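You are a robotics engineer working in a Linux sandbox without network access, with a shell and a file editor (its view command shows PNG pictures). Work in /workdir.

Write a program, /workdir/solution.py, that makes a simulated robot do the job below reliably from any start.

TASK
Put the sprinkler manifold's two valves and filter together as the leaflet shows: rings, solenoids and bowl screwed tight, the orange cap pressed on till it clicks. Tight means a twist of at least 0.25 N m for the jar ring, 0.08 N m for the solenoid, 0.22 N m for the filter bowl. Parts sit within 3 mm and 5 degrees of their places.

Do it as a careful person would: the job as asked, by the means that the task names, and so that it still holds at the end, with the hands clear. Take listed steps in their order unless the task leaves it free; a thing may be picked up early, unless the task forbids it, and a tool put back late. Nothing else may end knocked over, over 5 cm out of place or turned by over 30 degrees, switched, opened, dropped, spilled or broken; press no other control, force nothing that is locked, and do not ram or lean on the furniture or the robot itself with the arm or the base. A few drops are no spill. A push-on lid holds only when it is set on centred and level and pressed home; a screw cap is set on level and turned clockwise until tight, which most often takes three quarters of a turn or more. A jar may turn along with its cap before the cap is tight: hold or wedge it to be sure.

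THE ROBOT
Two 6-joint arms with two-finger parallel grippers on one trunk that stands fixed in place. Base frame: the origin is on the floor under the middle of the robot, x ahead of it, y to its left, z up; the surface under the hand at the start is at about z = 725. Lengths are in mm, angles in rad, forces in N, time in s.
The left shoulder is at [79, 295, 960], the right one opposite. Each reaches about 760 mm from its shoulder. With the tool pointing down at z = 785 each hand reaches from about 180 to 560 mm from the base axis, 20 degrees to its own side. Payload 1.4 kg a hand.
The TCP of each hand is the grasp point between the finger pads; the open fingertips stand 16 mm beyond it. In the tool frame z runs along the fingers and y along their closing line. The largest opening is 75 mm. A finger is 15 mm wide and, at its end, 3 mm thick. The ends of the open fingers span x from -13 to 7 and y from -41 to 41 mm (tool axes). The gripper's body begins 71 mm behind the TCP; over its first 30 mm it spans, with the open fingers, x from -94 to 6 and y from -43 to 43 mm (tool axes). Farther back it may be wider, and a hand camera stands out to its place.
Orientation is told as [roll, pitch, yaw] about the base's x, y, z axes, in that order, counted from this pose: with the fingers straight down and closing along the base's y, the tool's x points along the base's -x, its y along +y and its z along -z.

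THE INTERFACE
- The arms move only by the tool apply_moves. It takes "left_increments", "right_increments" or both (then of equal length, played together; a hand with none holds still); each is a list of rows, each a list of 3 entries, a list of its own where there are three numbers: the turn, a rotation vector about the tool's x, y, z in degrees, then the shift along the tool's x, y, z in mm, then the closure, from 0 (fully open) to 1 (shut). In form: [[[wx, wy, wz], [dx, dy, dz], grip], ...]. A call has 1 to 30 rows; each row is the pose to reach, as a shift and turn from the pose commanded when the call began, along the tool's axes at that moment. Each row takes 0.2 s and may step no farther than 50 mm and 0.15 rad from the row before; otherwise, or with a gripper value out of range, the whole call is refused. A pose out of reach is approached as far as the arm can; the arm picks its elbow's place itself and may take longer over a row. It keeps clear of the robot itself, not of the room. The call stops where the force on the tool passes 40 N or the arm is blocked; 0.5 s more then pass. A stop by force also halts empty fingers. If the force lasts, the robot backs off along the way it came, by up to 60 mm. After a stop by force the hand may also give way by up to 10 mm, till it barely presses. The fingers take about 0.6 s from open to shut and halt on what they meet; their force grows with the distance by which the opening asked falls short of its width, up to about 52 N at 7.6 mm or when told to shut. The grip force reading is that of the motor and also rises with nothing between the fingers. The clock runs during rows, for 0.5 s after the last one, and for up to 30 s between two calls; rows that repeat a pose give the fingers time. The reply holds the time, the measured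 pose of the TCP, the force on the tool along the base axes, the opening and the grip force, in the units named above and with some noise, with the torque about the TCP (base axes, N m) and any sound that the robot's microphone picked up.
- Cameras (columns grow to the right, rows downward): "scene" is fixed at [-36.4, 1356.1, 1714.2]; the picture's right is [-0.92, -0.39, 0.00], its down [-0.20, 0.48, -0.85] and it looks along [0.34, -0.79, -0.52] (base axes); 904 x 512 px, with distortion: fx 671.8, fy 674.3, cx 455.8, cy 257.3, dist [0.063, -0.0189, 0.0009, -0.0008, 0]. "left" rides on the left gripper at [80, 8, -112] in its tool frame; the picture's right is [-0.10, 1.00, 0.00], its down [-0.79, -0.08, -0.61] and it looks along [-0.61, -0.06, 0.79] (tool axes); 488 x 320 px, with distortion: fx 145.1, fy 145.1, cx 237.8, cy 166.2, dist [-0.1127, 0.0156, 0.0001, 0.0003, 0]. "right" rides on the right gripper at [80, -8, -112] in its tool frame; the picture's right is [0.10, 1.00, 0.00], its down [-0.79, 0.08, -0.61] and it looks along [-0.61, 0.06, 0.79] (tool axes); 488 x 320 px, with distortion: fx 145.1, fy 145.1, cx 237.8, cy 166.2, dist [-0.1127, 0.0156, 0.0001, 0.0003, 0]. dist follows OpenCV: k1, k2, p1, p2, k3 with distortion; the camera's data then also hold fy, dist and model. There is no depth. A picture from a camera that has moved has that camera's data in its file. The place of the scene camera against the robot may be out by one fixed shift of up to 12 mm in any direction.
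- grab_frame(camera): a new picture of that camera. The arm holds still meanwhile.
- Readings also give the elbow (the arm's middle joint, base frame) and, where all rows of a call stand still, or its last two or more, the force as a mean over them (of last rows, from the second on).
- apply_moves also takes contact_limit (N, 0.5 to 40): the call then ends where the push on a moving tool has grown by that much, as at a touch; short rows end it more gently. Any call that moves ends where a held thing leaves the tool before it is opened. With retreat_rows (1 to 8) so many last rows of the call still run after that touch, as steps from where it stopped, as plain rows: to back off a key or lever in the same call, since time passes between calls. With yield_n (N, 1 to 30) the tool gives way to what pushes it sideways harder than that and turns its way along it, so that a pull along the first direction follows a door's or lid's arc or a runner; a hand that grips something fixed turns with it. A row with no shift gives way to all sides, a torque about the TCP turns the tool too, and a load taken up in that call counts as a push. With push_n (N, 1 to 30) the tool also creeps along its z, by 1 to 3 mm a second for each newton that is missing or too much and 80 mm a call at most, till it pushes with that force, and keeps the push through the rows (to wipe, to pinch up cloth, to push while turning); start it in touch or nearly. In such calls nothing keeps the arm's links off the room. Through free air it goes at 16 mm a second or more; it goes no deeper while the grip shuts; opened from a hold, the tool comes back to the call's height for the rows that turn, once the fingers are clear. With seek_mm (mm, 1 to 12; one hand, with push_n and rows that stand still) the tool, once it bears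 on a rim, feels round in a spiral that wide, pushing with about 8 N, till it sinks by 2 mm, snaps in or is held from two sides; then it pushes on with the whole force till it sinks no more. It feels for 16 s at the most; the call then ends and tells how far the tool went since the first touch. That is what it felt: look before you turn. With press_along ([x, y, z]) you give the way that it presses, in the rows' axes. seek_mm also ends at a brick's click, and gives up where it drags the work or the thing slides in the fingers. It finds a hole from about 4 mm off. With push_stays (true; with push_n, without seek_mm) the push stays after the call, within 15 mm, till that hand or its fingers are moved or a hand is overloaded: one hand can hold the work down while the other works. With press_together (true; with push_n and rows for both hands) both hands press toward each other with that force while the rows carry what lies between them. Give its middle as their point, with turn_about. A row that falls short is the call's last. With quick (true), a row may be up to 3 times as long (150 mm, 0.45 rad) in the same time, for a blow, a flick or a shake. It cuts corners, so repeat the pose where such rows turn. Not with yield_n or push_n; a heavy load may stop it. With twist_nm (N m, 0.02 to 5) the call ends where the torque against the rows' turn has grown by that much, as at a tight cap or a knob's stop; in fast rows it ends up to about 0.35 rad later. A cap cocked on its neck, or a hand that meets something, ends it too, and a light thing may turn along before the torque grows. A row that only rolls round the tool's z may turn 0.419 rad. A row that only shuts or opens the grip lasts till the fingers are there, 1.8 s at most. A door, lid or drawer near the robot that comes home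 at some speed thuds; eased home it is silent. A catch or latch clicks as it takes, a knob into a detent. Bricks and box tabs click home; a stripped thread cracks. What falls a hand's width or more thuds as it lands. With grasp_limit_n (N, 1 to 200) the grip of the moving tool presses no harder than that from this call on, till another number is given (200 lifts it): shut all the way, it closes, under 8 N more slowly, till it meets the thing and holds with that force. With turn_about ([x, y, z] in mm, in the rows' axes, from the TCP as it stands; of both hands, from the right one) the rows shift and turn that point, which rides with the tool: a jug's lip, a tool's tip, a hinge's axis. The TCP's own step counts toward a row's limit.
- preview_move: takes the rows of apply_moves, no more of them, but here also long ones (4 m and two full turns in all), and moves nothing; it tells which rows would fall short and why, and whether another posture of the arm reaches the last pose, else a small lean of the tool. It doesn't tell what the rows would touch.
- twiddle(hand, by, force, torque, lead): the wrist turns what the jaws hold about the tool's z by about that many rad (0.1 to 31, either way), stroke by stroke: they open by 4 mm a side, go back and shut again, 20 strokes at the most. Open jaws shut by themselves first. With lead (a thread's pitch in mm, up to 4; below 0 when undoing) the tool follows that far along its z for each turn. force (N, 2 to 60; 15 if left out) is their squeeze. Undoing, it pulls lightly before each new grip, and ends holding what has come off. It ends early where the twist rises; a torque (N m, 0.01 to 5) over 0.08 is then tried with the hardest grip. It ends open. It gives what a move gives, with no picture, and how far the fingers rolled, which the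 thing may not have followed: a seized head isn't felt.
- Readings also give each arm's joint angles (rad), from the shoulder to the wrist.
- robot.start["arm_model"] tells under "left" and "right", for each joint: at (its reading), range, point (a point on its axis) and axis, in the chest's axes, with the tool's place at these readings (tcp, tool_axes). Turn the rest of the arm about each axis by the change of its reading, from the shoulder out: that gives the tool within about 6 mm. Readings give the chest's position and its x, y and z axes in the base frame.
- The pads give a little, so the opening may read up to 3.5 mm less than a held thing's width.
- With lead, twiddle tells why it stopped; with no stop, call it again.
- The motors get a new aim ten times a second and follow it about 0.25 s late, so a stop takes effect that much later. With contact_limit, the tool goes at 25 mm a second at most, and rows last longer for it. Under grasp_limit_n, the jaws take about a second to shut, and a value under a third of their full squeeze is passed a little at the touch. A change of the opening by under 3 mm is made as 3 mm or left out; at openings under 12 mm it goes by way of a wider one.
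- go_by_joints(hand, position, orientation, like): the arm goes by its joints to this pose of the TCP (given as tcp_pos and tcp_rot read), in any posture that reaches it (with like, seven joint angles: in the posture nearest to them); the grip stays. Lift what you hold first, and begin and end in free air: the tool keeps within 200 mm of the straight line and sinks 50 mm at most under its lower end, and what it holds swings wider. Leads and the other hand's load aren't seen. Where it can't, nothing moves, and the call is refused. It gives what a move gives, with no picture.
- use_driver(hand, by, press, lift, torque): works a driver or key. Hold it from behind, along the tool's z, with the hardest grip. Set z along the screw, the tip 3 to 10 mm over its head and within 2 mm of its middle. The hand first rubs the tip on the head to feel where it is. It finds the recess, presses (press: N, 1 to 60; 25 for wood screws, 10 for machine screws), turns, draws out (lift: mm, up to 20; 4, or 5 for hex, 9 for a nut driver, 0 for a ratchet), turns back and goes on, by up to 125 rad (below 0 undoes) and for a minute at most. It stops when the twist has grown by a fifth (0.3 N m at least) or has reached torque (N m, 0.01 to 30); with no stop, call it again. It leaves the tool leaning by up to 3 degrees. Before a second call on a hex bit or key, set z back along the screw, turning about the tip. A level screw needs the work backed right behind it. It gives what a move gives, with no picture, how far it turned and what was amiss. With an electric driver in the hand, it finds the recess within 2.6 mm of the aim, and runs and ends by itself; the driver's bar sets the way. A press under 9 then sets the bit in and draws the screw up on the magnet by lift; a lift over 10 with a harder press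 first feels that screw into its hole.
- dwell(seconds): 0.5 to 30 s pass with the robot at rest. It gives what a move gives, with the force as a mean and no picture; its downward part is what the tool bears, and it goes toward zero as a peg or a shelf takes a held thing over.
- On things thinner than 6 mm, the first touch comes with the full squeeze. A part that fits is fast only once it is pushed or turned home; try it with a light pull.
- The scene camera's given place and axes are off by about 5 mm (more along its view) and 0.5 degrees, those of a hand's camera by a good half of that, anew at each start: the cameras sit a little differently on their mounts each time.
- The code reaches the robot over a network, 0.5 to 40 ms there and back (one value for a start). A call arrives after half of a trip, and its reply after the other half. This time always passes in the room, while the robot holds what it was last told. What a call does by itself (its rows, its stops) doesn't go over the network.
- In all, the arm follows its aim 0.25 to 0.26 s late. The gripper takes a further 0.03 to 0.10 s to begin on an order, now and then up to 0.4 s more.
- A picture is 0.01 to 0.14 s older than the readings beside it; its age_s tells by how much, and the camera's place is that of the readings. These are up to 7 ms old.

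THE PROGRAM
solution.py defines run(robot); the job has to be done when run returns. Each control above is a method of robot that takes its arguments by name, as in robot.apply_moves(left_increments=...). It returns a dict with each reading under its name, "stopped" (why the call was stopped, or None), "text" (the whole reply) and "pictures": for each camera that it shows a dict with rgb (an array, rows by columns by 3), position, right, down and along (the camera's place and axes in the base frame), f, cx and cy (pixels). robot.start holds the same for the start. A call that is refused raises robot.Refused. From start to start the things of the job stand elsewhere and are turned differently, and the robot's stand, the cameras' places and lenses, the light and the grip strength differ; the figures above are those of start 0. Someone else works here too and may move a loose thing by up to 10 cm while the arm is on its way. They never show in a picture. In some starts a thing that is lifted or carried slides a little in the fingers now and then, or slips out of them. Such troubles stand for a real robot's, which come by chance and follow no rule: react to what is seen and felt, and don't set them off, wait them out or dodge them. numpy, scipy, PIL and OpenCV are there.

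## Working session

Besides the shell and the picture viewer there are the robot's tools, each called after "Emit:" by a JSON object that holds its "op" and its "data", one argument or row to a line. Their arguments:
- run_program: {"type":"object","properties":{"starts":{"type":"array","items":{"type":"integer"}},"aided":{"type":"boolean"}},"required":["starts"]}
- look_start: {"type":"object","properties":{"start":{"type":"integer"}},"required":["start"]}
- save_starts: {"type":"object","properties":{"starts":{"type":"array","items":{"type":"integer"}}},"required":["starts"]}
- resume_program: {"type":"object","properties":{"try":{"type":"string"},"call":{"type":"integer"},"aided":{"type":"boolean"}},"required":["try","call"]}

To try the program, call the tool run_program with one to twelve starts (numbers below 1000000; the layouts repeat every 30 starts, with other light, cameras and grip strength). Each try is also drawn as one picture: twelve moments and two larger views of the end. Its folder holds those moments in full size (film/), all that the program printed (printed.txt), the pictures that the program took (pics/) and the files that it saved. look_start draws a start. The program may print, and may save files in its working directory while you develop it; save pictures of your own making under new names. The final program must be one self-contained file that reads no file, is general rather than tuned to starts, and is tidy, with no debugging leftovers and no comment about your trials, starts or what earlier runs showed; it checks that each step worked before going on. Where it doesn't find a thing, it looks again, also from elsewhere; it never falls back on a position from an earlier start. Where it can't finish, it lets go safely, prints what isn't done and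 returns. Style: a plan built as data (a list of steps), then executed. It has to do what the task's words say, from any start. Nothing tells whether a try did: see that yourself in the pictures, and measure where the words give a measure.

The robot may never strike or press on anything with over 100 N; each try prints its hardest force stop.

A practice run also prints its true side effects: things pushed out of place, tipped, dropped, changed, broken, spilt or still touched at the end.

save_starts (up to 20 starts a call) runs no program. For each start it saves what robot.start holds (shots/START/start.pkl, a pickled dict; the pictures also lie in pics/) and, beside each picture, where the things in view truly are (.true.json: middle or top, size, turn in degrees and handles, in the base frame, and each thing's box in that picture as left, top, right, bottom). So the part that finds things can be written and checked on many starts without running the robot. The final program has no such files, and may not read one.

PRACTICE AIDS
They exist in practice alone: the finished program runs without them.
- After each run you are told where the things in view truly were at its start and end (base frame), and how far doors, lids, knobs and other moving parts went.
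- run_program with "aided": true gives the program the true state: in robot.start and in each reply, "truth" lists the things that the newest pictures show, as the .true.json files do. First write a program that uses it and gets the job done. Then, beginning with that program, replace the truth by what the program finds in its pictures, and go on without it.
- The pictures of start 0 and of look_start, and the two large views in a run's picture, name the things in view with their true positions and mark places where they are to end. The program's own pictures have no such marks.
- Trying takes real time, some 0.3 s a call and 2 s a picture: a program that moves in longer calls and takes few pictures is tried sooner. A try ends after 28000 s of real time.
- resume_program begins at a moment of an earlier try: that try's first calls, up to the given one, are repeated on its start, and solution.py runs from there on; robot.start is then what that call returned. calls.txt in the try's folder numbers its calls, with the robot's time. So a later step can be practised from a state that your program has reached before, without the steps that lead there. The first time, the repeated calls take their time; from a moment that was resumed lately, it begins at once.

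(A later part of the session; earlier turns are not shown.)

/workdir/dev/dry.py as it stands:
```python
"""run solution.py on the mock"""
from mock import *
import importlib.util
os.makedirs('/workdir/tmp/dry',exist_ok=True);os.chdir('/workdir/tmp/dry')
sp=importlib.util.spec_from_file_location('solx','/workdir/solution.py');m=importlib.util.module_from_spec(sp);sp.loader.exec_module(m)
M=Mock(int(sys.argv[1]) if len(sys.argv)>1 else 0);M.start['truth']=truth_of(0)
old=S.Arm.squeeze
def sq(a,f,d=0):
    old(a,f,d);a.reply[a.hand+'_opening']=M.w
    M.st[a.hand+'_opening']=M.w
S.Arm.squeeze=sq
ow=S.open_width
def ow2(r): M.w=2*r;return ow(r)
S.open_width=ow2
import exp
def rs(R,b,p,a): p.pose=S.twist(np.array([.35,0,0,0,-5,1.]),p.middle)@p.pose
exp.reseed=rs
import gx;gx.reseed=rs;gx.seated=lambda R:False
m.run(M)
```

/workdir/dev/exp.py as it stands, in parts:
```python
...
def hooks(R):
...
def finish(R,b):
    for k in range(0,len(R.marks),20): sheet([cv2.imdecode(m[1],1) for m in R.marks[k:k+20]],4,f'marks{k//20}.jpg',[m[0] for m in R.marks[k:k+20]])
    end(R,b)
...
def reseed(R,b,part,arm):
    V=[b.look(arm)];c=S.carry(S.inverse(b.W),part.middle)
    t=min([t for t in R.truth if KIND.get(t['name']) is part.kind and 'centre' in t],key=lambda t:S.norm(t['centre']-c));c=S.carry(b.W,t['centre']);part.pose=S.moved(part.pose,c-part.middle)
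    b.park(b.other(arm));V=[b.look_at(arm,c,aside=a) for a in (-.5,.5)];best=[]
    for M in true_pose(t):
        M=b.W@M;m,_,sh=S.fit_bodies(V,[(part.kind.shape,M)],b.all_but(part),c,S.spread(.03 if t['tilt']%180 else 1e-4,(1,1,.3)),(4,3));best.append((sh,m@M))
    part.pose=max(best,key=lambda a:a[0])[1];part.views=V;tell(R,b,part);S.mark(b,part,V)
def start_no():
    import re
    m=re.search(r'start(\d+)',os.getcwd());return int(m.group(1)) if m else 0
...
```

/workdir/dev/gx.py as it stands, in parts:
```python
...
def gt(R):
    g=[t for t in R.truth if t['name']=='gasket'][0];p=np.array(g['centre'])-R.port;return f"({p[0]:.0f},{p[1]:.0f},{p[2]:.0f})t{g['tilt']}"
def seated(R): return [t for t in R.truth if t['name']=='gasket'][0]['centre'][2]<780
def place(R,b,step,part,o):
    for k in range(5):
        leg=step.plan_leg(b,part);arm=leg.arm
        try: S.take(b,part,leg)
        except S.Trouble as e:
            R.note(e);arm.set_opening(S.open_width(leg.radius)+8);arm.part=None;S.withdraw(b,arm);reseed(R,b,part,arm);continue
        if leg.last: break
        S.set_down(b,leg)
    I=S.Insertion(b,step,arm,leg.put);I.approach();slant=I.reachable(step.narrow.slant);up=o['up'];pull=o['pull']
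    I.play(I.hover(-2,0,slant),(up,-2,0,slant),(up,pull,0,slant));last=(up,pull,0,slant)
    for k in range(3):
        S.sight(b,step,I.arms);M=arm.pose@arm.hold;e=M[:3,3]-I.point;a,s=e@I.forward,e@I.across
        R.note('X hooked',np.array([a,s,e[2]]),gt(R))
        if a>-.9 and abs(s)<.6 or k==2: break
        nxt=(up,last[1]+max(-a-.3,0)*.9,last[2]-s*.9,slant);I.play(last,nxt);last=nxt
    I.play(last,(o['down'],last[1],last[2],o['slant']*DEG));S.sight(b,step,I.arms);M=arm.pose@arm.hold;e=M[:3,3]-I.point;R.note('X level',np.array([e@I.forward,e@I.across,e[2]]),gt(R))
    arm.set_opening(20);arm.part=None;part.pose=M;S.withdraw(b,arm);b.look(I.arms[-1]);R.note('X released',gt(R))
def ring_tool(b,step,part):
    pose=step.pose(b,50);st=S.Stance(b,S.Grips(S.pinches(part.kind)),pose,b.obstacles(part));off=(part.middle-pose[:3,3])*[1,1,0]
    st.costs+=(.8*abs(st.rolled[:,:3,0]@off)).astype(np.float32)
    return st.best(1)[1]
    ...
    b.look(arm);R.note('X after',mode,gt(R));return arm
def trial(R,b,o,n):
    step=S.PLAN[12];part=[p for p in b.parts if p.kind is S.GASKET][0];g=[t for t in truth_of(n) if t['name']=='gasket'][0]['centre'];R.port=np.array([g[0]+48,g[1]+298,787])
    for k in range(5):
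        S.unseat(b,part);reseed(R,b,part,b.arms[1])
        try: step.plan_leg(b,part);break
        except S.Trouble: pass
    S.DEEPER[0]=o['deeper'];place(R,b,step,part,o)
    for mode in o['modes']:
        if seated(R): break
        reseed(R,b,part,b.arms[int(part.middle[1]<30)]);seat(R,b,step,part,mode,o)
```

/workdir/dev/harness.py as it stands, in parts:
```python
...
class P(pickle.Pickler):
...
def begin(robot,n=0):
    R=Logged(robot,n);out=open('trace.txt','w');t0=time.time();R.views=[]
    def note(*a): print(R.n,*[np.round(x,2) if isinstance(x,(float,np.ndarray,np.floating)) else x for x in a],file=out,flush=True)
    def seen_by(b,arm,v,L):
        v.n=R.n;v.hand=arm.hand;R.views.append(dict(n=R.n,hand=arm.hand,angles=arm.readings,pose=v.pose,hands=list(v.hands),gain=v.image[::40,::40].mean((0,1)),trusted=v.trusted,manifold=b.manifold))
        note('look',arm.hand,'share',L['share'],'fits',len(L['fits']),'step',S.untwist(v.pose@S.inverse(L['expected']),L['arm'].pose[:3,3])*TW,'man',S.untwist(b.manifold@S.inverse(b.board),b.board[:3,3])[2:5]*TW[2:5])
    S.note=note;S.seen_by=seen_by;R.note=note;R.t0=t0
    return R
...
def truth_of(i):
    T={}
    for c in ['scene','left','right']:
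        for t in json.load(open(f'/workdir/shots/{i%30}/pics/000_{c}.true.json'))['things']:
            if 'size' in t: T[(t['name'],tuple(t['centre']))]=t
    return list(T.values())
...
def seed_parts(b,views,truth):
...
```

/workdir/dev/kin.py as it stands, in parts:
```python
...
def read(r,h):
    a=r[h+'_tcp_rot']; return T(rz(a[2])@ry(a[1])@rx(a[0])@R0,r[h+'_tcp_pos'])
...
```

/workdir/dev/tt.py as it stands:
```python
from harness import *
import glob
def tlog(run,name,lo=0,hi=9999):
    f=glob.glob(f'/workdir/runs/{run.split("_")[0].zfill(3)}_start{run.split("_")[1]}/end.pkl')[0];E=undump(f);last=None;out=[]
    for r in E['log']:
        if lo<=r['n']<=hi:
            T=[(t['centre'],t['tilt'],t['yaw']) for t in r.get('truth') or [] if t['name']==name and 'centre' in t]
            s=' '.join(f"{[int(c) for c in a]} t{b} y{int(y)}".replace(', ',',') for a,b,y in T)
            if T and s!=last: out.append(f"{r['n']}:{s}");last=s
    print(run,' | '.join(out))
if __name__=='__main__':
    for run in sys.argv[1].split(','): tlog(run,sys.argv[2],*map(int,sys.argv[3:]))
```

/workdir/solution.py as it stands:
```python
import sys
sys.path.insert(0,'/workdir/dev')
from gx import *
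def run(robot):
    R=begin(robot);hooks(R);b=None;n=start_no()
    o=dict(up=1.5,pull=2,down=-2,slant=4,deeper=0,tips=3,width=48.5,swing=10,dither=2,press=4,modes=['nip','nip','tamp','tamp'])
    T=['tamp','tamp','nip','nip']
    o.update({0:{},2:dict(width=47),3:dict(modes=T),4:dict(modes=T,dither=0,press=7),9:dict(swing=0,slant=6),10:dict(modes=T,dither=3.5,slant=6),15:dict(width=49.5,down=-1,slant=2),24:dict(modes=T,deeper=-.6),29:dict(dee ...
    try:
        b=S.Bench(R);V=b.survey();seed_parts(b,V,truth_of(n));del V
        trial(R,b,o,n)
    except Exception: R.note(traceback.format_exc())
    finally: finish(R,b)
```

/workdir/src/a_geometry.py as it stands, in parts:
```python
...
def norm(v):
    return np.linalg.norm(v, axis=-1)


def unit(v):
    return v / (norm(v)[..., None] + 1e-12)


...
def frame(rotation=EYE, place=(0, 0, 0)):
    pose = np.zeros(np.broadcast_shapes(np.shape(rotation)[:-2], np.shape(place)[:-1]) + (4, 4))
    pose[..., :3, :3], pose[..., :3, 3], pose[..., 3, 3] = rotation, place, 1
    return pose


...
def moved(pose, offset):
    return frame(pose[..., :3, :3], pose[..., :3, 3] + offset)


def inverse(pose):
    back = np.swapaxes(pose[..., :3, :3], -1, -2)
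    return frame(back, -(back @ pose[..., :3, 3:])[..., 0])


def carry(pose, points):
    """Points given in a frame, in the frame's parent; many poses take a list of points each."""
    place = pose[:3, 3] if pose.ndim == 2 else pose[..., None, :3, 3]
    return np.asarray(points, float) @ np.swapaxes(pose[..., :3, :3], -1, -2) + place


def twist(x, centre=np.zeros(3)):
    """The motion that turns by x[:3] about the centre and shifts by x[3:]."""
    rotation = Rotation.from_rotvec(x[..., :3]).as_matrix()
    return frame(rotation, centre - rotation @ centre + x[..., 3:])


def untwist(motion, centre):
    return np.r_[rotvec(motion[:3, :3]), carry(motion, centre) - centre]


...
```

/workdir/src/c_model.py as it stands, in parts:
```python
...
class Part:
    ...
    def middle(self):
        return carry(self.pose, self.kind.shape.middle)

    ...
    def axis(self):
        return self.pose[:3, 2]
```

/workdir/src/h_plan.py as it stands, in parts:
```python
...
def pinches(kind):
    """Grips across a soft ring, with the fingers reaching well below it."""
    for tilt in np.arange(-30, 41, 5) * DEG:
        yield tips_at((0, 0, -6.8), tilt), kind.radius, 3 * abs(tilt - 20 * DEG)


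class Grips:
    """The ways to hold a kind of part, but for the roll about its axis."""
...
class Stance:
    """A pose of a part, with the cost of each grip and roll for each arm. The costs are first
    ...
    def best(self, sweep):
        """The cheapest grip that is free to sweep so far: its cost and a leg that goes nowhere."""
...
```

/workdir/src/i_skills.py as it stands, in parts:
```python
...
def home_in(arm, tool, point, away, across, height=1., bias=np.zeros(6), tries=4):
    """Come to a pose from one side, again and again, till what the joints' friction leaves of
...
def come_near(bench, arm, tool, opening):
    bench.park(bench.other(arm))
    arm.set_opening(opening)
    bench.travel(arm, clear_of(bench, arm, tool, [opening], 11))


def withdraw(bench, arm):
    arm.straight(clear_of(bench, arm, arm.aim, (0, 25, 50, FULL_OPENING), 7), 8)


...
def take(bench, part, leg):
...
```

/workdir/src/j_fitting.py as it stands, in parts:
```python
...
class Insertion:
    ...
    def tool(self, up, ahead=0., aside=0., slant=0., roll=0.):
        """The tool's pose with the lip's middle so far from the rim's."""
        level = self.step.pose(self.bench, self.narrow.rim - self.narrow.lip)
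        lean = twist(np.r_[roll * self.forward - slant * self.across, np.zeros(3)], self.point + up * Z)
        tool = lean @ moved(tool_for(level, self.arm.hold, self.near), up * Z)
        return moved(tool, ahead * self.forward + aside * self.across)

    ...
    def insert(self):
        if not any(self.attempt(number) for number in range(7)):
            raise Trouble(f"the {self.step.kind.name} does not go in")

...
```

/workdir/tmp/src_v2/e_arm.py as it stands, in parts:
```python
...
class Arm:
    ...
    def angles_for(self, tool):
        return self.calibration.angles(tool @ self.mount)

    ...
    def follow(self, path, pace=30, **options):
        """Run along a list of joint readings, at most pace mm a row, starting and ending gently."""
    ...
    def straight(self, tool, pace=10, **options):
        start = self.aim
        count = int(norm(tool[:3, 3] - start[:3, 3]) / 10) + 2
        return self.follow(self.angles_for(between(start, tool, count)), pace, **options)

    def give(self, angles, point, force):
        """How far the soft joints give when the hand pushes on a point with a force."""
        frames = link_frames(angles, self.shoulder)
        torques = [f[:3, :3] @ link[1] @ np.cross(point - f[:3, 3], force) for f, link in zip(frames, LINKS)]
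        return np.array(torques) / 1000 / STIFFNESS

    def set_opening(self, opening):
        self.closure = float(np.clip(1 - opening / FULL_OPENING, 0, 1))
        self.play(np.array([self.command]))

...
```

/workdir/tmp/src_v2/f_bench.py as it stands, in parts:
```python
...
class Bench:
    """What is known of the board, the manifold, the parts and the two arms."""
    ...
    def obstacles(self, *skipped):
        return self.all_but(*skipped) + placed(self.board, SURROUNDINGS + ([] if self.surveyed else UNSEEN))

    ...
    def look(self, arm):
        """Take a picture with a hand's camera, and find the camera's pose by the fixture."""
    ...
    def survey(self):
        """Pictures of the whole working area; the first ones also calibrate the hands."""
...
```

```bash
cd /workdir; grep -h 'worked' runs/018_start{0,24,29}/trace.txt; cd dev; python tt.py 18_24 gasket 60 175 | head -50
```

```text
39 worked 49.0 6.3 tip 1.57 ([582.0, -163.0, 748.0], 0, -87.0)
40 worked 48.6 7.2 tip 2.43 ([581.0, -162.0, 747.0], 0, -86.0)
41 worked 44.4 15.8 tip 5.65 ([581.0, -163.0, 752.0], 3, -84.0)
42 worked 48.3 8.7 tip 6.64 ([578.0, -163.0, 751.0], 11, -83.0)
43 worked 47.2 12.8 tip 10.34 ([577.0, -162.0, 751.0], 8, -83.0)
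44 worked 47.9 10.9 tip 12.53 ([576.0, -161.0, 751.0], 6, -84.0)
45 worked 43.4 0.1 tip 14.62 ([572.0, -159.0, 748.0], 21, -81.0)
39 worked 48.7 9.4 tip 2.52 ([582.0, -161.0, 749.0], 0, -91.0)
40 worked 48.7 11.2 tip 3.05 ([581.0, -161.0, 749.0], 3, -91.0)
41 worked 48.4 10.9 tip 4.49 ([581.0, -161.0, 749.0], 3, -91.0)
42 worked 48.4 10.8 tip 7.28 ([580.0, -158.0, 750.0], 7, -92.0)
43 worked 43.5 0.1 tip 9.5 ([580.0, -157.0, 748.0], 21, -97.0)
44 worked 43.5 0.1 tip 12.24 ([576.0, -153.0, 748.0], 21, -89.0)
45 worked 43.5 0.0 tip 13.65 ([574.0, -151.0, 748.0], 21, -82.0)
39 worked 49.6 6.7 tip 0.39 ([531.0, -211.0, 747.0], 0, -91.0)
40 worked 49.4 5.6 tip 3.41 ([532.0, -211.0, 750.0], 1, -90.0)
41 worked 49.4 8.5 tip 3.74 ([532.0, -211.0, 749.0], 2, -90.0)
42 worked 48.9 12.2 tip 7.14 ([532.0, -212.0, 750.0], 1, -89.0)
43 worked 48.9 9.2 tip 8.58 ([533.0, -213.0, 749.0], 5, -88.0)
44 worked 47.9 9.8 tip 13.04 ([538.0, -214.0, 751.0], 7, -81.0)
45 worked 40.7 0.0 tip 15.01 ([542.0, -219.0, 750.0], 9, -78.0)
18_24 60:[574,-148,764] t15 y-85 | 61:[631,140,799] t11 y-99 | 62:[631,139,799] t12 y-99 | 65:[629,137,790] t10 y-99 | 66:[630,136,797] t11 y-100 | 67:[631,137,797] t11 y-99 | 70:[631,138,797] t11 y-99 | 71:[631,138,790] t11 y-99 | 74:[630,136,790] t12 y-99 | 77:[631,135,787] t9 y-99 | 80:[631,136,787] t8 y-99 | 98:[631,137,787] t9 y-98 | 106:[632,137,785] t3 y-98 | 124:[631,137,785] t3 y-97 | 131:[631,137,785] t4 y-97 | 150:[631,136,780] t4 y-98 | 168:[631,136,779] t6 y-97
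```

```bash
cd /workdir; ls runs/018_start24 runs/018_start24/pics | head -60; cat dev/tt.py; cat dev/tr.py
```

```text
runs/018_start24:
calls.txt
end.pkl
film
film.png
marks0.jpg
pics
printed.txt
solution.py
trace.txt

runs/018_start24/pics:
000_left.json
000_left.png
000_right.json
000_right.png
000_scene.json
000_scene.png
003_left.json
003_left.png
006_left.json
006_left.png
008_left.json
008_left.png
011_left.json
011_left.png
013_left.json
013_left.png
015_left.json
015_left.png
018_left.json
018_left.png
023_right.json
023_right.png
025_right.json
025_right.png
028_right.json
028_right.png
030_right.json
030_right.png
032_right.json
032_right.png
035_right.json
035_right.png
037_right.json
037_right.png
041_right.json
041_right.png
060_right.json
060_right.png
063_right.json
063_right.png
065_right.json
065_right.png
071_left.json
071_left.png
080_left.json
080_left.png
081_right.json
081_right.png
from harness import *
import glob
def tlog(run,name,lo=0,hi=9999):
    f=glob.glob(f'/workdir/runs/{run.split("_")[0].zfill(3)}_start{run.split("_")[1]}/end.pkl')[0];E=undump(f);last=None;out=[]
    for r in E['log']:
        if lo<=r['n']<=hi:
            T=[(t['centre'],t['tilt'],t['yaw']) for t in r.get('truth') or [] if t['name']==name and 'centre' in t]
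            s=' '.join(f"{[int(c) for c in a]} t{b} y{int(y)}".replace(', ',',') for a,b,y in T)
            if T and s!=last: out.append(f"{r['n']}:{s}");last=s
    print(run,' | '.join(out))
if __name__=='__main__':
    for run in sys.argv[1].split(','): tlog(run,sys.argv[2],*map(int,sys.argv[3:]))
import re,sys
f=sys.argv[1];lo,hi=int(sys.argv[2]),int(sys.argv[3]);skip=sys.argv[4] if len(sys.argv)>4 else 'look|miss|fingers|refit'
import glob
f=glob.glob(f'/workdir/runs/{f.split("_")[0].zfill(3)}_start{f.split("_")[1]}/trace.txt')[0];n=0
for l in open(f).read().splitlines():
    if l.split() and l.split()[0].isdigit(): n=int(l.split()[0])
    if re.search(skip,l) or not lo<=n<=hi: continue
    l=re.sub(r' +',' ',l).replace('[ ','[').replace(' ]',']').replace(' None []','').replace(' []','').replace("'foot_top_z': ",'').replace('.0,',',').replace('.0]',']')
    l=re.sub(r'(-?\d+\.\d)\d(?=[ \]])',lambda m:m.group(1) if 'M [' not in l[:m.start()] and 'refit' not in l and 'look' not in l else m.group(0),l)
    print(l[:200])
```

```bash
cd /workdir; python - <<'E'
s=open('dev/gx.py').read()
a=s.index('def ring_tool');b=s.index('def trial')
new='''def ring_tool(b,step,part,high):
    pose=step.pose(b,47.6);st=S.Stance(b,S.Grips(S.pinches(part.kind)),pose,b.obstacles(part))
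    st.costs+=(3*abs(st.rolled[:,:3,0]@high)).astype(np.float32)
    return st.best(1)[1]
def push(R,arm,point,forces,side=np.zeros(3),c=None):
    aim,start,bias=arm.aim,arm.pose,np.zeros(6)
    for f in forces:
        angles=arm.angles_for(S.twist(bias,point)@aim);arm.follow([angles+arm.give(angles,point,f*(side-Z))],3)
        x=S.untwist(arm.pose@S.inverse(start),point);R.note('X   f',f,x[3:],'tip',S.carry(arm.pose,S.CORNERS[:2])[:,2].min()-c[2],arm['opening'],gt(R))
        bias=bias-x*[.5,.5,.5,.7,.7,0]*(0 if side.any() else 1)
        if S.carry(arm.pose,S.CORNERS[:2])[:,2].min()-c[2]<(-5 if side.any() else -15): break
    arm.follow([arm.angles_for(aim)],6)
def seat(R,b,step,part,mode,o,high):
    leg=ring_tool(b,step,part,high);arm=leg.arm;c=step.pose(b,50)[:3,3];rot=S.frame(leg.take[:3,:3]);corner=min(S.carry(rot,S.CORNERS[:2]),key=lambda p:p[2])
    top=part.middle[2]+1.9+23*S.norm(part.axis[:2])
    p=np.r_[c[:2],max(top,c[2])]+(o['r']*high if mode=='wipe' else 0);tool=S.moved(rot,p-corner)
    S.come_near(b,arm,S.moved(tool,3*Z),0 if mode=='wipe' else o['width']);b.look(arm)
    if mode!='wipe' and abs(arm['opening']-o['width'])>.7:
        w=arm['opening'];arm.set_opening(o['width']+8);arm.set_opening(2*o['width']-w)
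    bias=S.home_in(arm,S.moved(tool,8*Z),c,5*Z,9,9,tries=1);b.look(arm)
    bias=S.home_in(arm,S.moved(tool,3*Z),c,5*Z,.5,1.2,bias);R.note('X',mode,arm.hand,'along',abs(tool[:3,1]@high),'tilt',np.degrees(np.arccos(-tool[2,2])),arm['opening'],gt(R))
    arm.straight(S.twist(bias,c)@S.moved(tool,-2*Z),2)
    push(R,arm,p,o['wipe'] if mode=='wipe' else o['forces'],o['side']*high if mode=='wipe' else np.zeros(3),c)
    arm.straight(S.moved(tool,4*Z),6);S.withdraw(b,arm);b.look(arm);R.note('X after',mode,gt(R));return arm
'''
s=s[:a]+new+s[b:s.index("    S.DEEPER[0]=o['deeper']")]+'''    S.DEEPER[0]=o['deeper']
    for k in range(3):
        I=place(R,b,step,part,o);high=I.forward
        for mode in o['modes']:
            arm=seat(R,b,step,part,mode,o,high)
            g=[t for t in R.truth if t['name']=='gasket'][0]
            if seated(R) and g['tilt']<3: return
            reseed(R,b,part,arm)
            if g['tilt']>13: break
            if g['tilt']>3: high=-S.unit(part.axis*[1,1,0])*np.sign(part.axis[2])
        else: return
'''
s=s.replace("R.note('X released',gt(R))","R.note('X released',gt(R));return I").replace("[2]<780","[2]<778")
open('dev/gx.py','w').write(s)
open('solution.py','w').write('''import sys
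sys.path.insert(0,'/workdir/dev')
from gx import *
def run(robot):
    R=begin(robot);hooks(R);b=None;n=start_no()
    o=dict(up=1.5,pull=2,down=-2,slant=4,deeper=0,width=44.5,forces=(3,6,10,15,20),wipe=(3,6,10),side=.4,r=22.5,modes=['two']*3)
    if n%2: o.update(modes=['wipe','two','two'])
    try:
        b=S.Bench(R);V=b.survey();seed_parts(b,V,truth_of(n));del V
        trial(R,b,o,n)
    except Exception: R.note(traceback.format_exc())
    finally: finish(R,b)
''')
E
cd dev; timeout 500 python dry.py 1 2>&1 | tail -5; grep -v -E 'look|miss|refit' ../tmp/dry/trace.txt | tail -30
```

```text
60 hold [0.01 0.01 0.01 0.04] True
61 entry [  0.67  -1.94  58.11   4.06 -11.2 ] lag [0. 0. 0.] Fz 0.0
64 guide [ 0.   -0.07 -0.05] 0.59
64 guide [0.3  0.05 0.15] 0.54
64 hold [0.04 0.05 0.03 0.05] False
64 X hooked [2.35 0.17 1.53] (-48,-298,-40)t0
67 guide [ 0.03 -0.11 -0.02] 0.61
67 guide [0.38 0.08 0.16] 0.54
67 hold [0.02 0.12 0.04 0.07] True
67 X level [1.51 1.25 0.38] (-48,-298,-40)t0
70 X released (-48,-298,-40)t0
77 X two right along 0.98 tilt 40.0 44.5 (-48,-298,-40)t0
79 X   f 3 [-4.36 -2.65 -6.06] tip -1.68 44.5 (-48,-298,-40)t0
80 X   f 6 [ -5.63  -3.4  -12.07] tip -7.69 44.5 (-48,-298,-40)t0
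81 X   f 10 [ -7.48  -4.49 -20.12] tip -15.74 44.5 (-48,-298,-40)t0
85 X after two (-48,-298,-40)t0
91 X two right along 0.98 tilt 40.0 44.5 (-48,-298,-40)t0
93 X   f 3 [-4.31 -2.62 -6.06] tip 5.8 44.5 (-48,-298,-40)t0
94 X   f 6 [ -5.58  -3.38 -12.09] tip -0.23 44.5 (-48,-298,-40)t0
95 X   f 10 [ -7.41  -4.46 -20.15] tip -8.29 44.5 (-48,-298,-40)t0
96 X   f 15 [ -9.41  -5.62 -30.3 ] tip -18.44 44.5 (-48,-298,-40)t0
100 X after two (-48,-298,-40)t0
106 X two right along 0.98 tilt 40.0 44.5 (-48,-298,-40)t0
108 X   f 3 [-4.26 -2.59 -6.06] tip 13.48 44.5 (-48,-298,-40)t0
109 X   f 6 [ -5.53  -3.35 -12.1 ] tip 7.44 44.5 (-48,-298,-40)t0
110 X   f 10 [ -7.34  -4.42 -20.17] tip -0.63 44.5 (-48,-298,-40)t0
111 X   f 15 [ -9.33  -5.57 -30.34] tip -10.79 44.5 (-48,-298,-40)t0
112 X   f 20 [ -9.84  -5.82 -40.78] tip -21.23 44.5 (-48,-298,-40)t0
116 X after two (-48,-298,-40)t0
116 wall 14 robot 7 cpu 14
```

```bash
cd /workdir; sed -i 's/forces=(3,6,10,15,20),wipe=(3,6,10)/forces=(1,2,3,4,5.5,7,9,11,14,17,20),wipe=(1.5,3,5,7,10)/' solution.py; python - <<'E'
s=open('/workdir/dev/gx.py').read()
s=s.replace("bias=bias-x*[.5,.5,.5,.7,.7,0]*(0 if side.any() else 1)","bias=bias-x*[.5,.5,.5,.8,.8,0]*(.3 if side.any() else 1)")
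s=s.replace("R.note('X   f',f,x[3:],'tip',S.carry(arm.pose,S.CORNERS[:2])[:,2].min()-c[2],arm['opening'],gt(R))","log.append(f\"{f}N[{x[3]:.0f},{x[4]:.0f},{S.carry(arm.pose,S.CORNERS[:2])[:,2].min()-c[2]:.1f}]{gt(R)}\")")
s=s.replace("aim,start,bias=arm.aim,arm.pose,np.zeros(6)","aim,start,bias,log=arm.aim,arm.pose,np.zeros(6),[]").replace("    arm.follow([arm.angles_for(aim)],6)\n","    R.note('X   ',*log);arm.follow([arm.angles_for(aim)],6)\n")
open('/workdir/dev/gx.py','w').write(s)
E
cd dev; timeout 500 python dry.py 1 2>&1 | tail -5; grep -v -E 'look|miss|refit' ../tmp/dry/trace.txt | tail -4
```

```text
116 X two right along 0.98 tilt 40.0 44.5 (-48,-298,-40)t0
127 X    1N[-1,-1,17.5](-48,-298,-40)t0 2N[-2,-1,15.5](-48,-298,-40)t0 3N[-2,-1,13.4](-48,-298,-40)t0 4N[-2,-1,11.4](-48,-298,-40)t0 5.5N[-2,-1,8.3](-48,-298,-40)t0 7N[-3,-2,5.2](-48,-298,-40)t0 9N[-3,-2,1.1](-48,-298,-40)t0 11N[-3,-2,-3.1](-48,-298,-40)t0 14N[-5,-3,-9.3](-48,-298,-40)t0 17N[-5,-3,-15.6](-48,-298,-40)t0
131 X after two (-48,-298,-40)t0
131 wall 14 robot 7 cpu 15
```

Emit:
{"op": "run_program", "data": {
  "starts": [0,2,3,4,9,10,15,24,29,7],
  "aided": true
}}

```text
start 0: the program ran to its end; ended at 280 s after 208 calls; force stops 0; side effects: none; picture: runs/019_start0/film.png
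truly, at the start (base frame, mm): diaphragm middle [408.0, 271.0, 738.0], turned -171.0 degrees; spring middle [407.0, 39.0, 734.0], turned 52.0 degrees; bonnet middle [580.0, 330.0, 760.0], turned -90.0 degrees; plunger middle [406.0, 100.0, 740.0], turned -96.0 degrees; diaphragm middle [473.0, 296.0, 750.0], turned -147.0 degrees; spring middle [432.0, 1.0, 734.0], turned 141.0 degrees; bonnet middle [580.0, 254.0, 760.0], turned -90.0 degrees; plunger middle [545.0, -107.0, 752.0], turned -152.0 degrees; gasket middle [582.0, -162.0, 747.0], turned -90.0 degrees; filter screen middle [552.0, -231.0, 772.0], turned 149.0 degrees; jar ring middle [701.0, 350.0, 746.0], turned 174.0 degrees; solenoid middle [413.0, 179.0, 738.0], turned -179.0 degrees; jar ring middle [678.0, 246.0, 746.0], turned -90.0 degrees; solenoid middle [390.0, -174.0, 738.0], turned -83.0 degrees; filter bowl middle [721.0, -233.0, 756.0], turned -18.0 degrees; flush cap middle [464.0, -208.0, 744.0], turned 41.0 degrees
truly, at the end (base frame, mm): diaphragm middle [408.0, 271.0, 738.0], turned -171.0 degrees; spring middle [407.0, 39.0, 734.0], turned 52.0 degrees; bonnet middle [580.0, 330.0, 760.0], turned -90.0 degrees; plunger middle [406.0, 100.0, 740.0], turned -96.0 degrees; diaphragm middle [473.0, 296.0, 750.0], turned -147.0 degrees; spring middle [432.0, 1.0, 734.0], turned 141.0 degrees; bonnet middle [580.0, 254.0, 760.0], turned -90.0 degrees; plunger middle [545.0, -107.0, 752.0], turned -151.0 degrees; gasket middle [628.0, 144.0, 790.0], turned -76.0 degrees; filter screen middle [552.0, -231.0, 772.0], turned 149.0 degrees; jar ring middle [701.0, 350.0, 746.0], turned 174.0 degrees; solenoid middle [413.0, 179.0, 738.0], turned -179.0 degrees; jar ring middle [678.0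, 246.0, 746.0], turned -90.0 degrees; solenoid middle [390.0, -174.0, 738.0], turned -83.0 degrees; filter bowl middle [719.0, -238.0, 756.0], turned -103.0 degrees; flush cap middle [464.0, -208.0, 744.0], turned 41.0 degrees

start 2: the program ran to its end; ended at 160 s after 119 calls; force stops 0; side effects: none; picture: runs/019_start2/film.png
truly, at the start (base frame, mm): diaphragm middle [372.0, 44.0, 738.0], turned -166.0 degrees; spring middle [362.0, -118.0, 734.0], turned 92.0 degrees; bonnet middle [368.0, 177.0, 748.0], turned -8.0 degrees; plunger middle [421.0, -161.0, 752.0], turned -12.0 degrees; diaphragm middle [432.0, 121.0, 750.0], turned -100.0 degrees; spring middle [461.0, -180.0, 746.0], turned -103.0 degrees; bonnet middle [530.0, 104.0, 760.0], turned -90.0 degrees; plunger middle [385.0, -62.0, 740.0], turned -122.0 degrees; gasket middle [532.0, -312.0, 747.0], turned -90.0 degrees; filter screen middle [673.0, -405.0, 772.0], turned 24.0 degrees; jar ring middle [679.0, 179.0, 746.0], turned 146.0 degrees; solenoid middle [406.0, -118.0, 750.0], turned 59.0 degrees; jar ring middle [628.0, 96.0, 746.0], turned -90.0 degrees; solenoid middle [338.0, -292.0, 738.0], turned -154.0 degrees; filter bowl middle [628.0, -340.0, 782.0], turned -90.0 degrees; flush cap middle [387.0, -227.0, 732.0], turned -118.0 degrees
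truly, at the end (base frame, mm): diaphragm middle [372.0, 44.0, 738.0], turned -166.0 degrees; spring middle [362.0, -118.0, 734.0], turned 92.0 degrees; bonnet middle [368.0, 177.0, 748.0], turned -8.0 degrees; plunger middle [421.0, -161.0, 752.0], turned -12.0 degrees; diaphragm middle [432.0, 121.0, 750.0], turned -100.0 degrees; spring middle [461.0, -180.0, 746.0], turned -103.0 degrees; bonnet middle [530.0, 104.0, 760.0], turned -90.0 degrees; plunger middle [385.0, -62.0, 740.0], turned -122.0 degrees; gasket middle [580.0, -14.0, 783.0], turned -93.0 degrees; filter screen middle [673.0, -405.0, 772.0], turned 24.0 degrees; jar ring middle [679.0, 179.0, 746.0], turned 146.0 degrees; solenoid middle [408.0, -119.0, 750.0], turned -24.0 degrees; jar ring middle [628.0, 96.0, 746.0], turned -90.0 degrees; solenoid middle [338.0, -292.0, 738.0], turned -154.0 degrees; filter bowl middle [628.0, -340.0, 782.0], turned -90.0 degrees; flush cap middle [387.0, -227.0, 732.0], turned -118.0 degrees

start 3: the program ran to its end; ended at 165 s after 117 calls; force stops 0; side effects: none; picture: runs/019_start3/film.png
truly, at the start (base frame, mm): diaphragm middle [379.0, 219.0, 738.0], turned -36.0 degrees; spring middle [494.0, -141.0, 746.0], turned -97.0 degrees; bonnet middle [353.0, 134.0, 748.0], turned -159.0 degrees; plunger middle [348.0, -140.0, 740.0], turned 28.0 degrees; diaphragm middle [453.0, 223.0, 750.0], turned -179.0 degrees; spring middle [390.0, 43.0, 732.0], turned -90.0 degrees; bonnet middle [560.0, 154.0, 760.0], turned -94.0 degrees; plunger middle [366.0, -40.0, 740.0], turned 114.0 degrees; gasket middle [532.0, -262.0, 747.0], turned -90.0 degrees; filter screen middle [563.0, -320.0, 772.0], turned -150.0 degrees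; jar ring middle [628.0, 232.0, 746.0], turned -90.0 degrees; solenoid middle [421.0, -125.0, 750.0], turned -163.0 degrees; jar ring middle [628.0, 146.0, 746.0], turned -90.0 degrees; solenoid middle [458.0, -300.0, 750.0], turned 0.0 degrees; filter bowl middle [654.0, -354.0, 759.0], turned -103.0 degrees; flush cap middle [367.0, -200.0, 732.0], turned -35.0 degrees
truly, at the end (base frame, mm): diaphragm middle [379.0, 219.0, 738.0], turned -36.0 degrees; spring middle [494.0, -141.0, 746.0], turned -97.0 degrees; bonnet middle [353.0, 134.0, 748.0], turned -159.0 degrees; plunger middle [348.0, -140.0, 740.0], turned 28.0 degrees; spring middle [390.0, 43.0, 732.0], turned -90.0 degrees; bonnet middle [560.0, 154.0, 760.0], turned -94.0 degrees; plunger middle [366.0, -40.0, 740.0], turned 114.0 degrees; gasket middle [578.0, 41.0, 789.0], turned -53.0 degrees; filter screen middle [563.0, -320.0, 772.0], turned -150.0 degrees; jar ring middle [628.0, 232.0, 746.0], turned -90.0 degrees; solenoid middle [421.0, -127.0, 750.0], turned -79.0 degrees; jar ring middle [628.0, 146.0, 746.0], turned -90.0 degrees; solenoid middle [457.0, -302.0, 750.0], turned -114.0 degrees; filter bowl middle [648.0, -354.0, 758.0], turned -170.0 degrees; flush cap middle [367.0, -200.0, 732.0], turned -35.0 degrees; sprinkler manifold middle [584.0, -49.0, 762.0], turned -90.0 degrees

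start 4: the program ran to its end; ended at 234 s after 171 calls; force stops 0; side effects: none; picture: runs/019_start4/film.png
truly, at the start (base frame, mm): diaphragm middle [386.0, 131.0, 740.0], turned 83.0 degrees; spring middle [381.0, -140.0, 734.0], turned -122.0 degrees; bonnet middle [368.0, 200.0, 748.0], turned 1.0 degrees; plunger middle [492.0, -221.0, 752.0], turned 2.0 degrees; diaphragm middle [547.0, 199.0, 750.0], turned 124.0 degrees; spring middle [381.0, -16.0, 734.0], turned 101.0 degrees; bonnet middle [554.0, 123.0, 760.0], turned 125.0 degrees; plunger middle [367.0, -74.0, 740.0], turned -9.0 degrees; gasket middle [532.0, -312.0, 747.0], turned -90.0 degrees; filter screen middle [490.0, -381.0, 772.0], turned -171.0 degrees; jar ring middle [628.0, 182.0, 746.0], turned -90.0 degrees; solenoid middle [379.0, -162.0, 741.0], turned 114.0 degrees; jar ring middle [628.0, 96.0, 746.0], turned -90.0 degrees; solenoid middle [379.0, -242.0, 738.0], turned 167.0 degrees; filter bowl middle [647.0, -400.0, 759.0], turned -107.0 degrees; flush cap middle [347.0, -312.0, 732.0], turned 110.0 degrees
truly, at the end (base frame, mm): diaphragm middle [386.0, 131.0, 740.0], turned 83.0 degrees; spring middle [381.0, -140.0, 734.0], turned -122.0 degrees; bonnet middle [368.0, 200.0, 748.0], turned 1.0 degrees; plunger middle [492.0, -221.0, 752.0], turned 2.0 degrees; diaphragm middle [547.0, 199.0, 750.0], turned 124.0 degrees; spring middle [381.0, -16.0, 734.0], turned 101.0 degrees; bonnet middle [554.0, 123.0, 760.0], turned 125.0 degrees; plunger middle [367.0, -74.0, 740.0], turned -9.0 degrees; gasket middle [580.0, -14.0, 775.0], turned -80.0 degrees; filter screen middle [490.0, -381.0, 772.0], turned -171.0 degrees; jar ring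 middle [628.0, 182.0, 746.0], turned -90.0 degrees; solenoid middle [379.0, -163.0, 741.0], turned 115.0 degrees; jar ring middle [628.0, 96.0, 746.0], turned -90.0 degrees; solenoid middle [379.0, -242.0, 738.0], turned 167.0 degrees; filter bowl middle [642.0, -400.0, 758.0], turned -174.0 degrees; flush cap middle [347.0, -312.0, 732.0], turned 110.0 degrees

start 9: the program ran to its end; ended at 325 s after 258 calls; force stops 0; side effects: none; picture: runs/019_start9/film.png
truly, at the start (base frame, mm): diaphragm middle [346.0, 251.0, 738.0], turned 164.0 degrees; spring middle [410.0, 169.0, 746.0], turned 20.0 degrees; bonnet middle [360.0, 334.0, 748.0], turned 18.0 degrees; plunger middle [465.0, -33.0, 752.0], turned 145.0 degrees; diaphragm middle [431.0, 334.0, 750.0], turned 65.0 degrees; spring middle [376.0, 131.0, 734.0], turned -125.0 degrees; bonnet middle [530.0, 254.0, 760.0], turned -90.0 degrees; plunger middle [350.0, 169.0, 740.0], turned -141.0 degrees; gasket middle [532.0, -162.0, 747.0], turned -90.0 degrees; filter screen middle [522.0, -262.0, 772.0], turned -144.0 degrees; jar ring middle [609.0, 332.0, 746.0], turned -3.0 degrees; solenoid middle [342.0, 30.0, 738.0], turned 41.0 degrees; jar ring middle [628.0, 246.0, 746.0], turned -90.0 degrees; solenoid middle [417.0, -63.0, 750.0], turned 13.0 degrees; filter bowl middle [599.0, -230.0, 759.0], turned 9.0 degrees; flush cap middle [428.0, -237.0, 744.0], turned -85.0 degrees
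truly, at the end (base frame, mm): diaphragm middle [346.0, 251.0, 738.0], turned 164.0 degrees; spring middle [410.0, 169.0, 746.0], turned 20.0 degrees; plunger middle [465.0, -33.0, 752.0], turned 145.0 degrees; spring middle [376.0, 131.0, 734.0], turned -125.0 degrees; bonnet middle [530.0, 254.0, 760.0], turned -90.0 degrees; plunger middle [350.0, 169.0, 740.0], turned -141.0 degrees; gasket middle [580.0, 135.0, 778.0], turned -113.0 degrees; filter screen middle [522.0, -262.0, 772.0], turned -144.0 degrees; jar ring middle [609.0, 332.0, 746.0], turned -3.0 degrees; solenoid middle [342.0, 30.0, 738.0], turned 41.0 degrees; jar ring middle [628.0, 246.0, 746.0], turned -90.0 degrees; solenoid middle [417.0, -63.0, 750.0], turned 13.0 degrees; filter bowl middle [599.0, -230.0, 759.0], turned 9.0 degrees; flush cap middle [428.0, -237.0, 744.0], turned -85.0 degrees; sprinkler manifold middle [585.0, 49.0, 762.0], turned -90.0 degrees; manifold board middle [540.0, 50.0, 738.0], turned -90.0 degrees

start 10: the program ran to its end; ended at 156 s after 113 calls; force stops 0; side effects: none; picture: runs/019_start10/film.png
truly, at the start (base frame, mm): diaphragm middle [424.0, 273.0, 750.0], turned 176.0 degrees; spring middle [369.0, 129.0, 734.0], turned -114.0 degrees; bonnet middle [377.0, 198.0, 748.0], turned 81.0 degrees; plunger middle [408.0, -24.0, 752.0], turned -172.0 degrees; diaphragm middle [466.0, 213.0, 750.0], turned -98.0 degrees; spring middle [385.0, 81.0, 734.0], turned 38.0 degrees; bonnet middle [556.0, 205.0, 760.0], turned 81.0 degrees; plunger middle [508.0, -153.0, 752.0], turned 103.0 degrees; gasket middle [532.0, -212.0, 747.0], turned -90.0 degrees; filter screen middle [668.0, -304.0, 772.0], turned -65.0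 degrees; jar ring middle [628.0, 282.0, 746.0], turned -90.0 degrees; solenoid middle [369.0, -26.0, 738.0], turned 123.0 degrees; jar ring middle [628.0, 196.0, 746.0], turned -90.0 degrees; solenoid middle [359.0, -257.0, 738.0], turned 160.0 degrees; filter bowl middle [582.0, -288.0, 759.0], turned 160.0 degrees; flush cap middle [369.0, -314.0, 732.0], turned 10.0 degrees
truly, at the end (base frame, mm): diaphragm middle [424.0, 273.0, 750.0], turned 176.0 degrees; spring middle [369.0, 129.0, 734.0], turned -114.0 degrees; bonnet middle [377.0, 198.0, 748.0], turned 81.0 degrees; plunger middle [408.0, -24.0, 752.0], turned -172.0 degrees; diaphragm middle [466.0, 213.0, 750.0], turned -98.0 degrees; spring middle [385.0, 81.0, 734.0], turned 38.0 degrees; bonnet middle [556.0, 205.0, 760.0], turned 81.0 degrees; plunger middle [508.0, -153.0, 752.0], turned 103.0 degrees; gasket middle [581.0, 87.0, 783.0], turned -84.0 degrees; filter screen middle [668.0, -304.0, 772.0], turned -65.0 degrees; jar ring middle [628.0, 282.0, 746.0], turned -90.0 degrees; solenoid middle [369.0, -26.0, 738.0], turned 123.0 degrees; jar ring middle [628.0, 196.0, 746.0], turned -90.0 degrees; solenoid middle [359.0, -257.0, 738.0], turned 160.0 degrees; filter bowl middle [583.0, -286.0, 759.0], turned 108.0 degrees; flush cap middle [369.0, -314.0, 732.0], turned 10.0 degrees

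start 15: the program ran to its end; ended at 404 s after 319 calls; force stops 0; side effects: none; picture: runs/019_start15/film.png
truly, at the start (base frame, mm): diaphragm middle [440.0, 230.0, 750.0], turned -90.0 degrees; spring middle [344.0, 53.0, 734.0], turned 156.0 degrees; bonnet middle [377.0, 215.0, 748.0], turned 19.0 degrees; plunger middle [379.0, -48.0, 740.0], turned -42.0 degrees; diaphragm middle [343.0, 131.0, 738.0], turned -115.0 degrees; spring middle [389.0, -85.0, 734.0], turned -145.0 degrees; bonnet middle [530.0, 154.0, 760.0], turned -90.0 degrees; plunger middle [442.0, -109.0, 752.0], turned -134.0 degrees; gasket middle [532.0, -262.0, 747.0], turned -90.0 degrees; filter screen middle [618.0, -347.0, 772.0], turned -161.0 degrees; jar ring middle [647.0, 261.0, 746.0], turned -121.0 degrees; solenoid middle [405.0, 49.0, 750.0], turned 135.0 degrees; jar ring middle [628.0, 146.0, 746.0], turned -90.0 degrees; solenoid middle [349.0, -156.0, 738.0], turned -43.0 degrees; filter bowl middle [628.0, -290.0, 782.0], turned -90.0 degrees; flush cap middle [381.0, -269.0, 732.0], turned 108.0 degrees
truly, at the end (base frame, mm): diaphragm middle [440.0, 230.0, 750.0], turned -90.0 degrees; spring middle [344.0, 53.0, 734.0], turned 156.0 degrees; bonnet middle [377.0, 215.0, 748.0], turned 19.0 degrees; diaphragm middle [343.0, 131.0, 738.0], turned -115.0 degrees; bonnet middle [530.0, 154.0, 760.0], turned -90.0 degrees; gasket middle [581.0, 36.0, 775.0], turned -62.0 degrees; filter screen middle [618.0, -347.0, 772.0], turned -161.0 degrees; jar ring middle [647.0, 261.0, 746.0], turned -121.0 degrees; solenoid middle [405.0, 52.0, 750.0], turned 82.0 degrees; jar ring middle [628.0, 146.0, 746.0], turned -90.0 degrees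; filter bowl middle [628.0, -290.0, 782.0], turned -90.0 degrees; sprinkler manifold middle [585.0, -50.0, 762.0], turned -90.0 degrees; manifold board middle [540.0, -50.0, 738.0], turned -90.0 degrees; manifold leaflet middle [802.0, -58.0, 858.0], turned -89.0 degrees; yellow towel middle [495.0, 442.0, 749.0], its own corners [[603.0, 432.0, 730.0], [556.0, 531.0, 730.0], [395.0, 490.0, 774.0], [453.0, 324.0, 747.0]], 23% lying open; black tray middle [520.0, 450.0, 740.0], turned -90.0 degrees

start 24: the program ran to its end; ended at 193 s after 139 calls; force stops 0; side effects: none; picture: runs/019_start24/film.png
truly, at the start (base frame, mm): diaphragm middle [497.0, 256.0, 750.0], turned -139.0 degrees; spring middle [418.0, 74.0, 734.0], turned -20.0 degrees; bonnet middle [580.0, 330.0, 760.0], turned -90.0 degrees; plunger middle [471.0, 169.0, 752.0], turned -119.0 degrees; diaphragm middle [411.0, 298.0, 738.0], turned 136.0 degrees; spring middle [407.0, -35.0, 734.0], turned -67.0 degrees; bonnet middle [567.0, 264.0, 760.0], turned 112.0 degrees; plunger middle [555.0, -91.0, 752.0], turned 27.0 degrees; gasket middle [582.0, -162.0, 747.0], turned -90.0 degrees; filter screen middle [532.0, -216.0, 772.0], turned -73.0 degrees; jar ring middle [678.0, 332.0, 746.0], turned -90.0 degrees; solenoid middle [398.0, 177.0, 738.0], turned -106.0 degrees; jar ring middle [678.0, 246.0, 746.0], turned -90.0 degrees; solenoid middle [453.0, -181.0, 750.0], turned 59.0 degrees; filter bowl middle [693.0, -254.0, 759.0], turned -47.0 degrees; flush cap middle [509.0, -122.0, 744.0], turned 69.0 degrees
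truly, at the end (base frame, mm): diaphragm middle [497.0, 256.0, 750.0], turned -139.0 degrees; spring middle [418.0, 74.0, 734.0], turned -20.0 degrees; bonnet middle [580.0, 330.0, 760.0], turned -90.0 degrees; plunger middle [471.0, 169.0, 752.0], turned -119.0 degrees; diaphragm middle [411.0, 298.0, 738.0], turned 136.0 degrees; spring middle [407.0, -35.0, 734.0], turned -67.0 degrees; bonnet middle [567.0, 264.0, 760.0], turned 112.0 degrees; plunger middle [555.0, -91.0, 752.0], turned 27.0 degrees; gasket middle [630.0, 136.0, 775.0], turned -119.0 degrees; filter screen middle [532.0, -216.0, 772.0], turned -73.0 degrees; jar ring middle [678.0, 332.0, 746.0], turned -90.0 degrees; solenoid middle [398.0, 177.0, 738.0], turned -106.0 degrees; jar ring middle [678.0, 246.0, 746.0], turned -90.0 degrees; solenoid middle [455.0, -182.0, 750.0], turned -17.0 degrees; filter bowl middle [767.0, -209.0, 748.0], turned -159.0 degrees; flush cap middle [509.0, -122.0, 744.0], turned 69.0 degrees

start 29: the program ran to its end; ended at 135 s after 85 calls; force stops 0; side effects: none; picture: runs/019_start29/film.png
truly, at the start (base frame, mm): diaphragm middle [439.0, 206.0, 750.0], turned 101.0 degrees; spring middle [482.0, -95.0, 746.0], turned -16.0 degrees; bonnet middle [518.0, 271.0, 760.0], turned -126.0 degrees; plunger middle [345.0, 47.0, 740.0], turned -69.0 degrees; diaphragm middle [377.0, 237.0, 738.0], turned 2.0 degrees; spring middle [388.0, 115.0, 734.0], turned -114.0 degrees; bonnet middle [530.0, 204.0, 760.0], turned -90.0 degrees; plunger middle [403.0, 35.0, 752.0], turned 62.0 degrees; gasket middle [532.0, -212.0, 747.0], turned -90.0 degrees; filter screen middle [477.0, -291.0, 772.0], turned -73.0 degrees; jar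 ring middle [598.0, 312.0, 746.0], turned 73.0 degrees; solenoid middle [358.0, -86.0, 738.0], turned -138.0 degrees; jar ring middle [628.0, 196.0, 746.0], turned -90.0 degrees; solenoid middle [371.0, -238.0, 738.0], turned -173.0 degrees; filter bowl middle [615.0, -237.0, 759.0], turned -45.0 degrees; flush cap middle [352.0, -276.0, 732.0], turned -10.0 degrees
truly, at the end (base frame, mm): diaphragm middle [439.0, 206.0, 750.0], turned 101.0 degrees; spring middle [482.0, -95.0, 746.0], turned -16.0 degrees; bonnet middle [518.0, 271.0, 760.0], turned -126.0 degrees; plunger middle [345.0, 47.0, 740.0], turned -69.0 degrees; diaphragm middle [377.0, 237.0, 738.0], turned 2.0 degrees; spring middle [388.0, 115.0, 734.0], turned -114.0 degrees; bonnet middle [530.0, 204.0, 760.0], turned -90.0 degrees; plunger middle [403.0, 35.0, 752.0], turned 62.0 degrees; gasket middle [580.0, 87.0, 788.0], turned -83.0 degrees; filter screen middle [477.0, -291.0, 772.0], turned -73.0 degrees; jar ring middle [598.0, 312.0, 746.0], turned 73.0 degrees; solenoid middle [358.0, -86.0, 738.0], turned -138.0 degrees; jar ring middle [628.0, 196.0, 746.0], turned -90.0 degrees; solenoid middle [371.0, -238.0, 738.0], turned -173.0 degrees; filter bowl middle [616.0, -236.0, 759.0], turned 7.0 degrees; flush cap middle [352.0, -276.0, 732.0], turned -10.0 degrees

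start 7: the program ran to its end; ended at 214 s after 167 calls; force stops 0; side effects: none; picture: runs/019_start7/film.png
truly, at the start (base frame, mm): diaphragm middle [372.0, 209.0, 738.0], turned 92.0 degrees; spring middle [352.0, 110.0, 734.0], turned -113.0 degrees; bonnet middle [530.0, 330.0, 760.0], turned -90.0 degrees; plunger middle [474.0, -33.0, 752.0], turned 59.0 degrees; diaphragm middle [343.0, 284.0, 738.0], turned 17.0 degrees; spring middle [501.0, -33.0, 746.0], turned 110.0 degrees; bonnet middle [530.0, 254.0, 760.0], turned -90.0 degrees; plunger middle [502.0, -108.0, 752.0], turned -171.0 degrees; gasket middle [532.0, -162.0, 747.0], turned -90.0 degrees; filter screen middle [491.0, -237.0, 772.0], turned -27.0 degrees; jar ring middle [632.0, 364.0, 746.0], turned -73.0 degrees; solenoid middle [371.0, 80.0, 738.0], turned 179.0 degrees; jar ring middle [628.0, 246.0, 746.0], turned -90.0 degrees; solenoid middle [434.0, -69.0, 750.0], turned -62.0 degrees; filter bowl middle [614.0, -187.0, 759.0], turned 72.0 degrees; flush cap middle [420.0, -287.0, 737.0], turned 3.0 degrees
truly, at the end (base frame, mm): diaphragm middle [372.0, 209.0, 738.0], turned 92.0 degrees; spring middle [352.0, 110.0, 734.0], turned -113.0 degrees; bonnet middle [530.0, 330.0, 760.0], turned -90.0 degrees; plunger middle [474.0, -33.0, 752.0], turned 59.0 degrees; diaphragm middle [343.0, 284.0, 738.0], turned 17.0 degrees; spring middle [501.0, -33.0, 746.0], turned 110.0 degrees; bonnet middle [530.0, 254.0, 760.0], turned -90.0 degrees; plunger middle [502.0, -108.0, 752.0], turned -171.0 degrees; gasket middle [581.0, 136.0, 778.0], turned -32.0 degrees; filter screen middle [491.0, -237.0, 772.0], turned -27.0 degrees; jar ring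 middle [632.0, 364.0, 746.0], turned -73.0 degrees; solenoid middle [371.0, 80.0, 738.0], turned 179.0 degrees; jar ring middle [628.0, 246.0, 746.0], turned -90.0 degrees; solenoid middle [435.0, -71.0, 750.0], turned -66.0 degrees; filter bowl middle [616.0, -187.0, 759.0], turned 21.0 degrees; flush cap middle [420.0, -287.0, 737.0], turned 3.0 degrees
```

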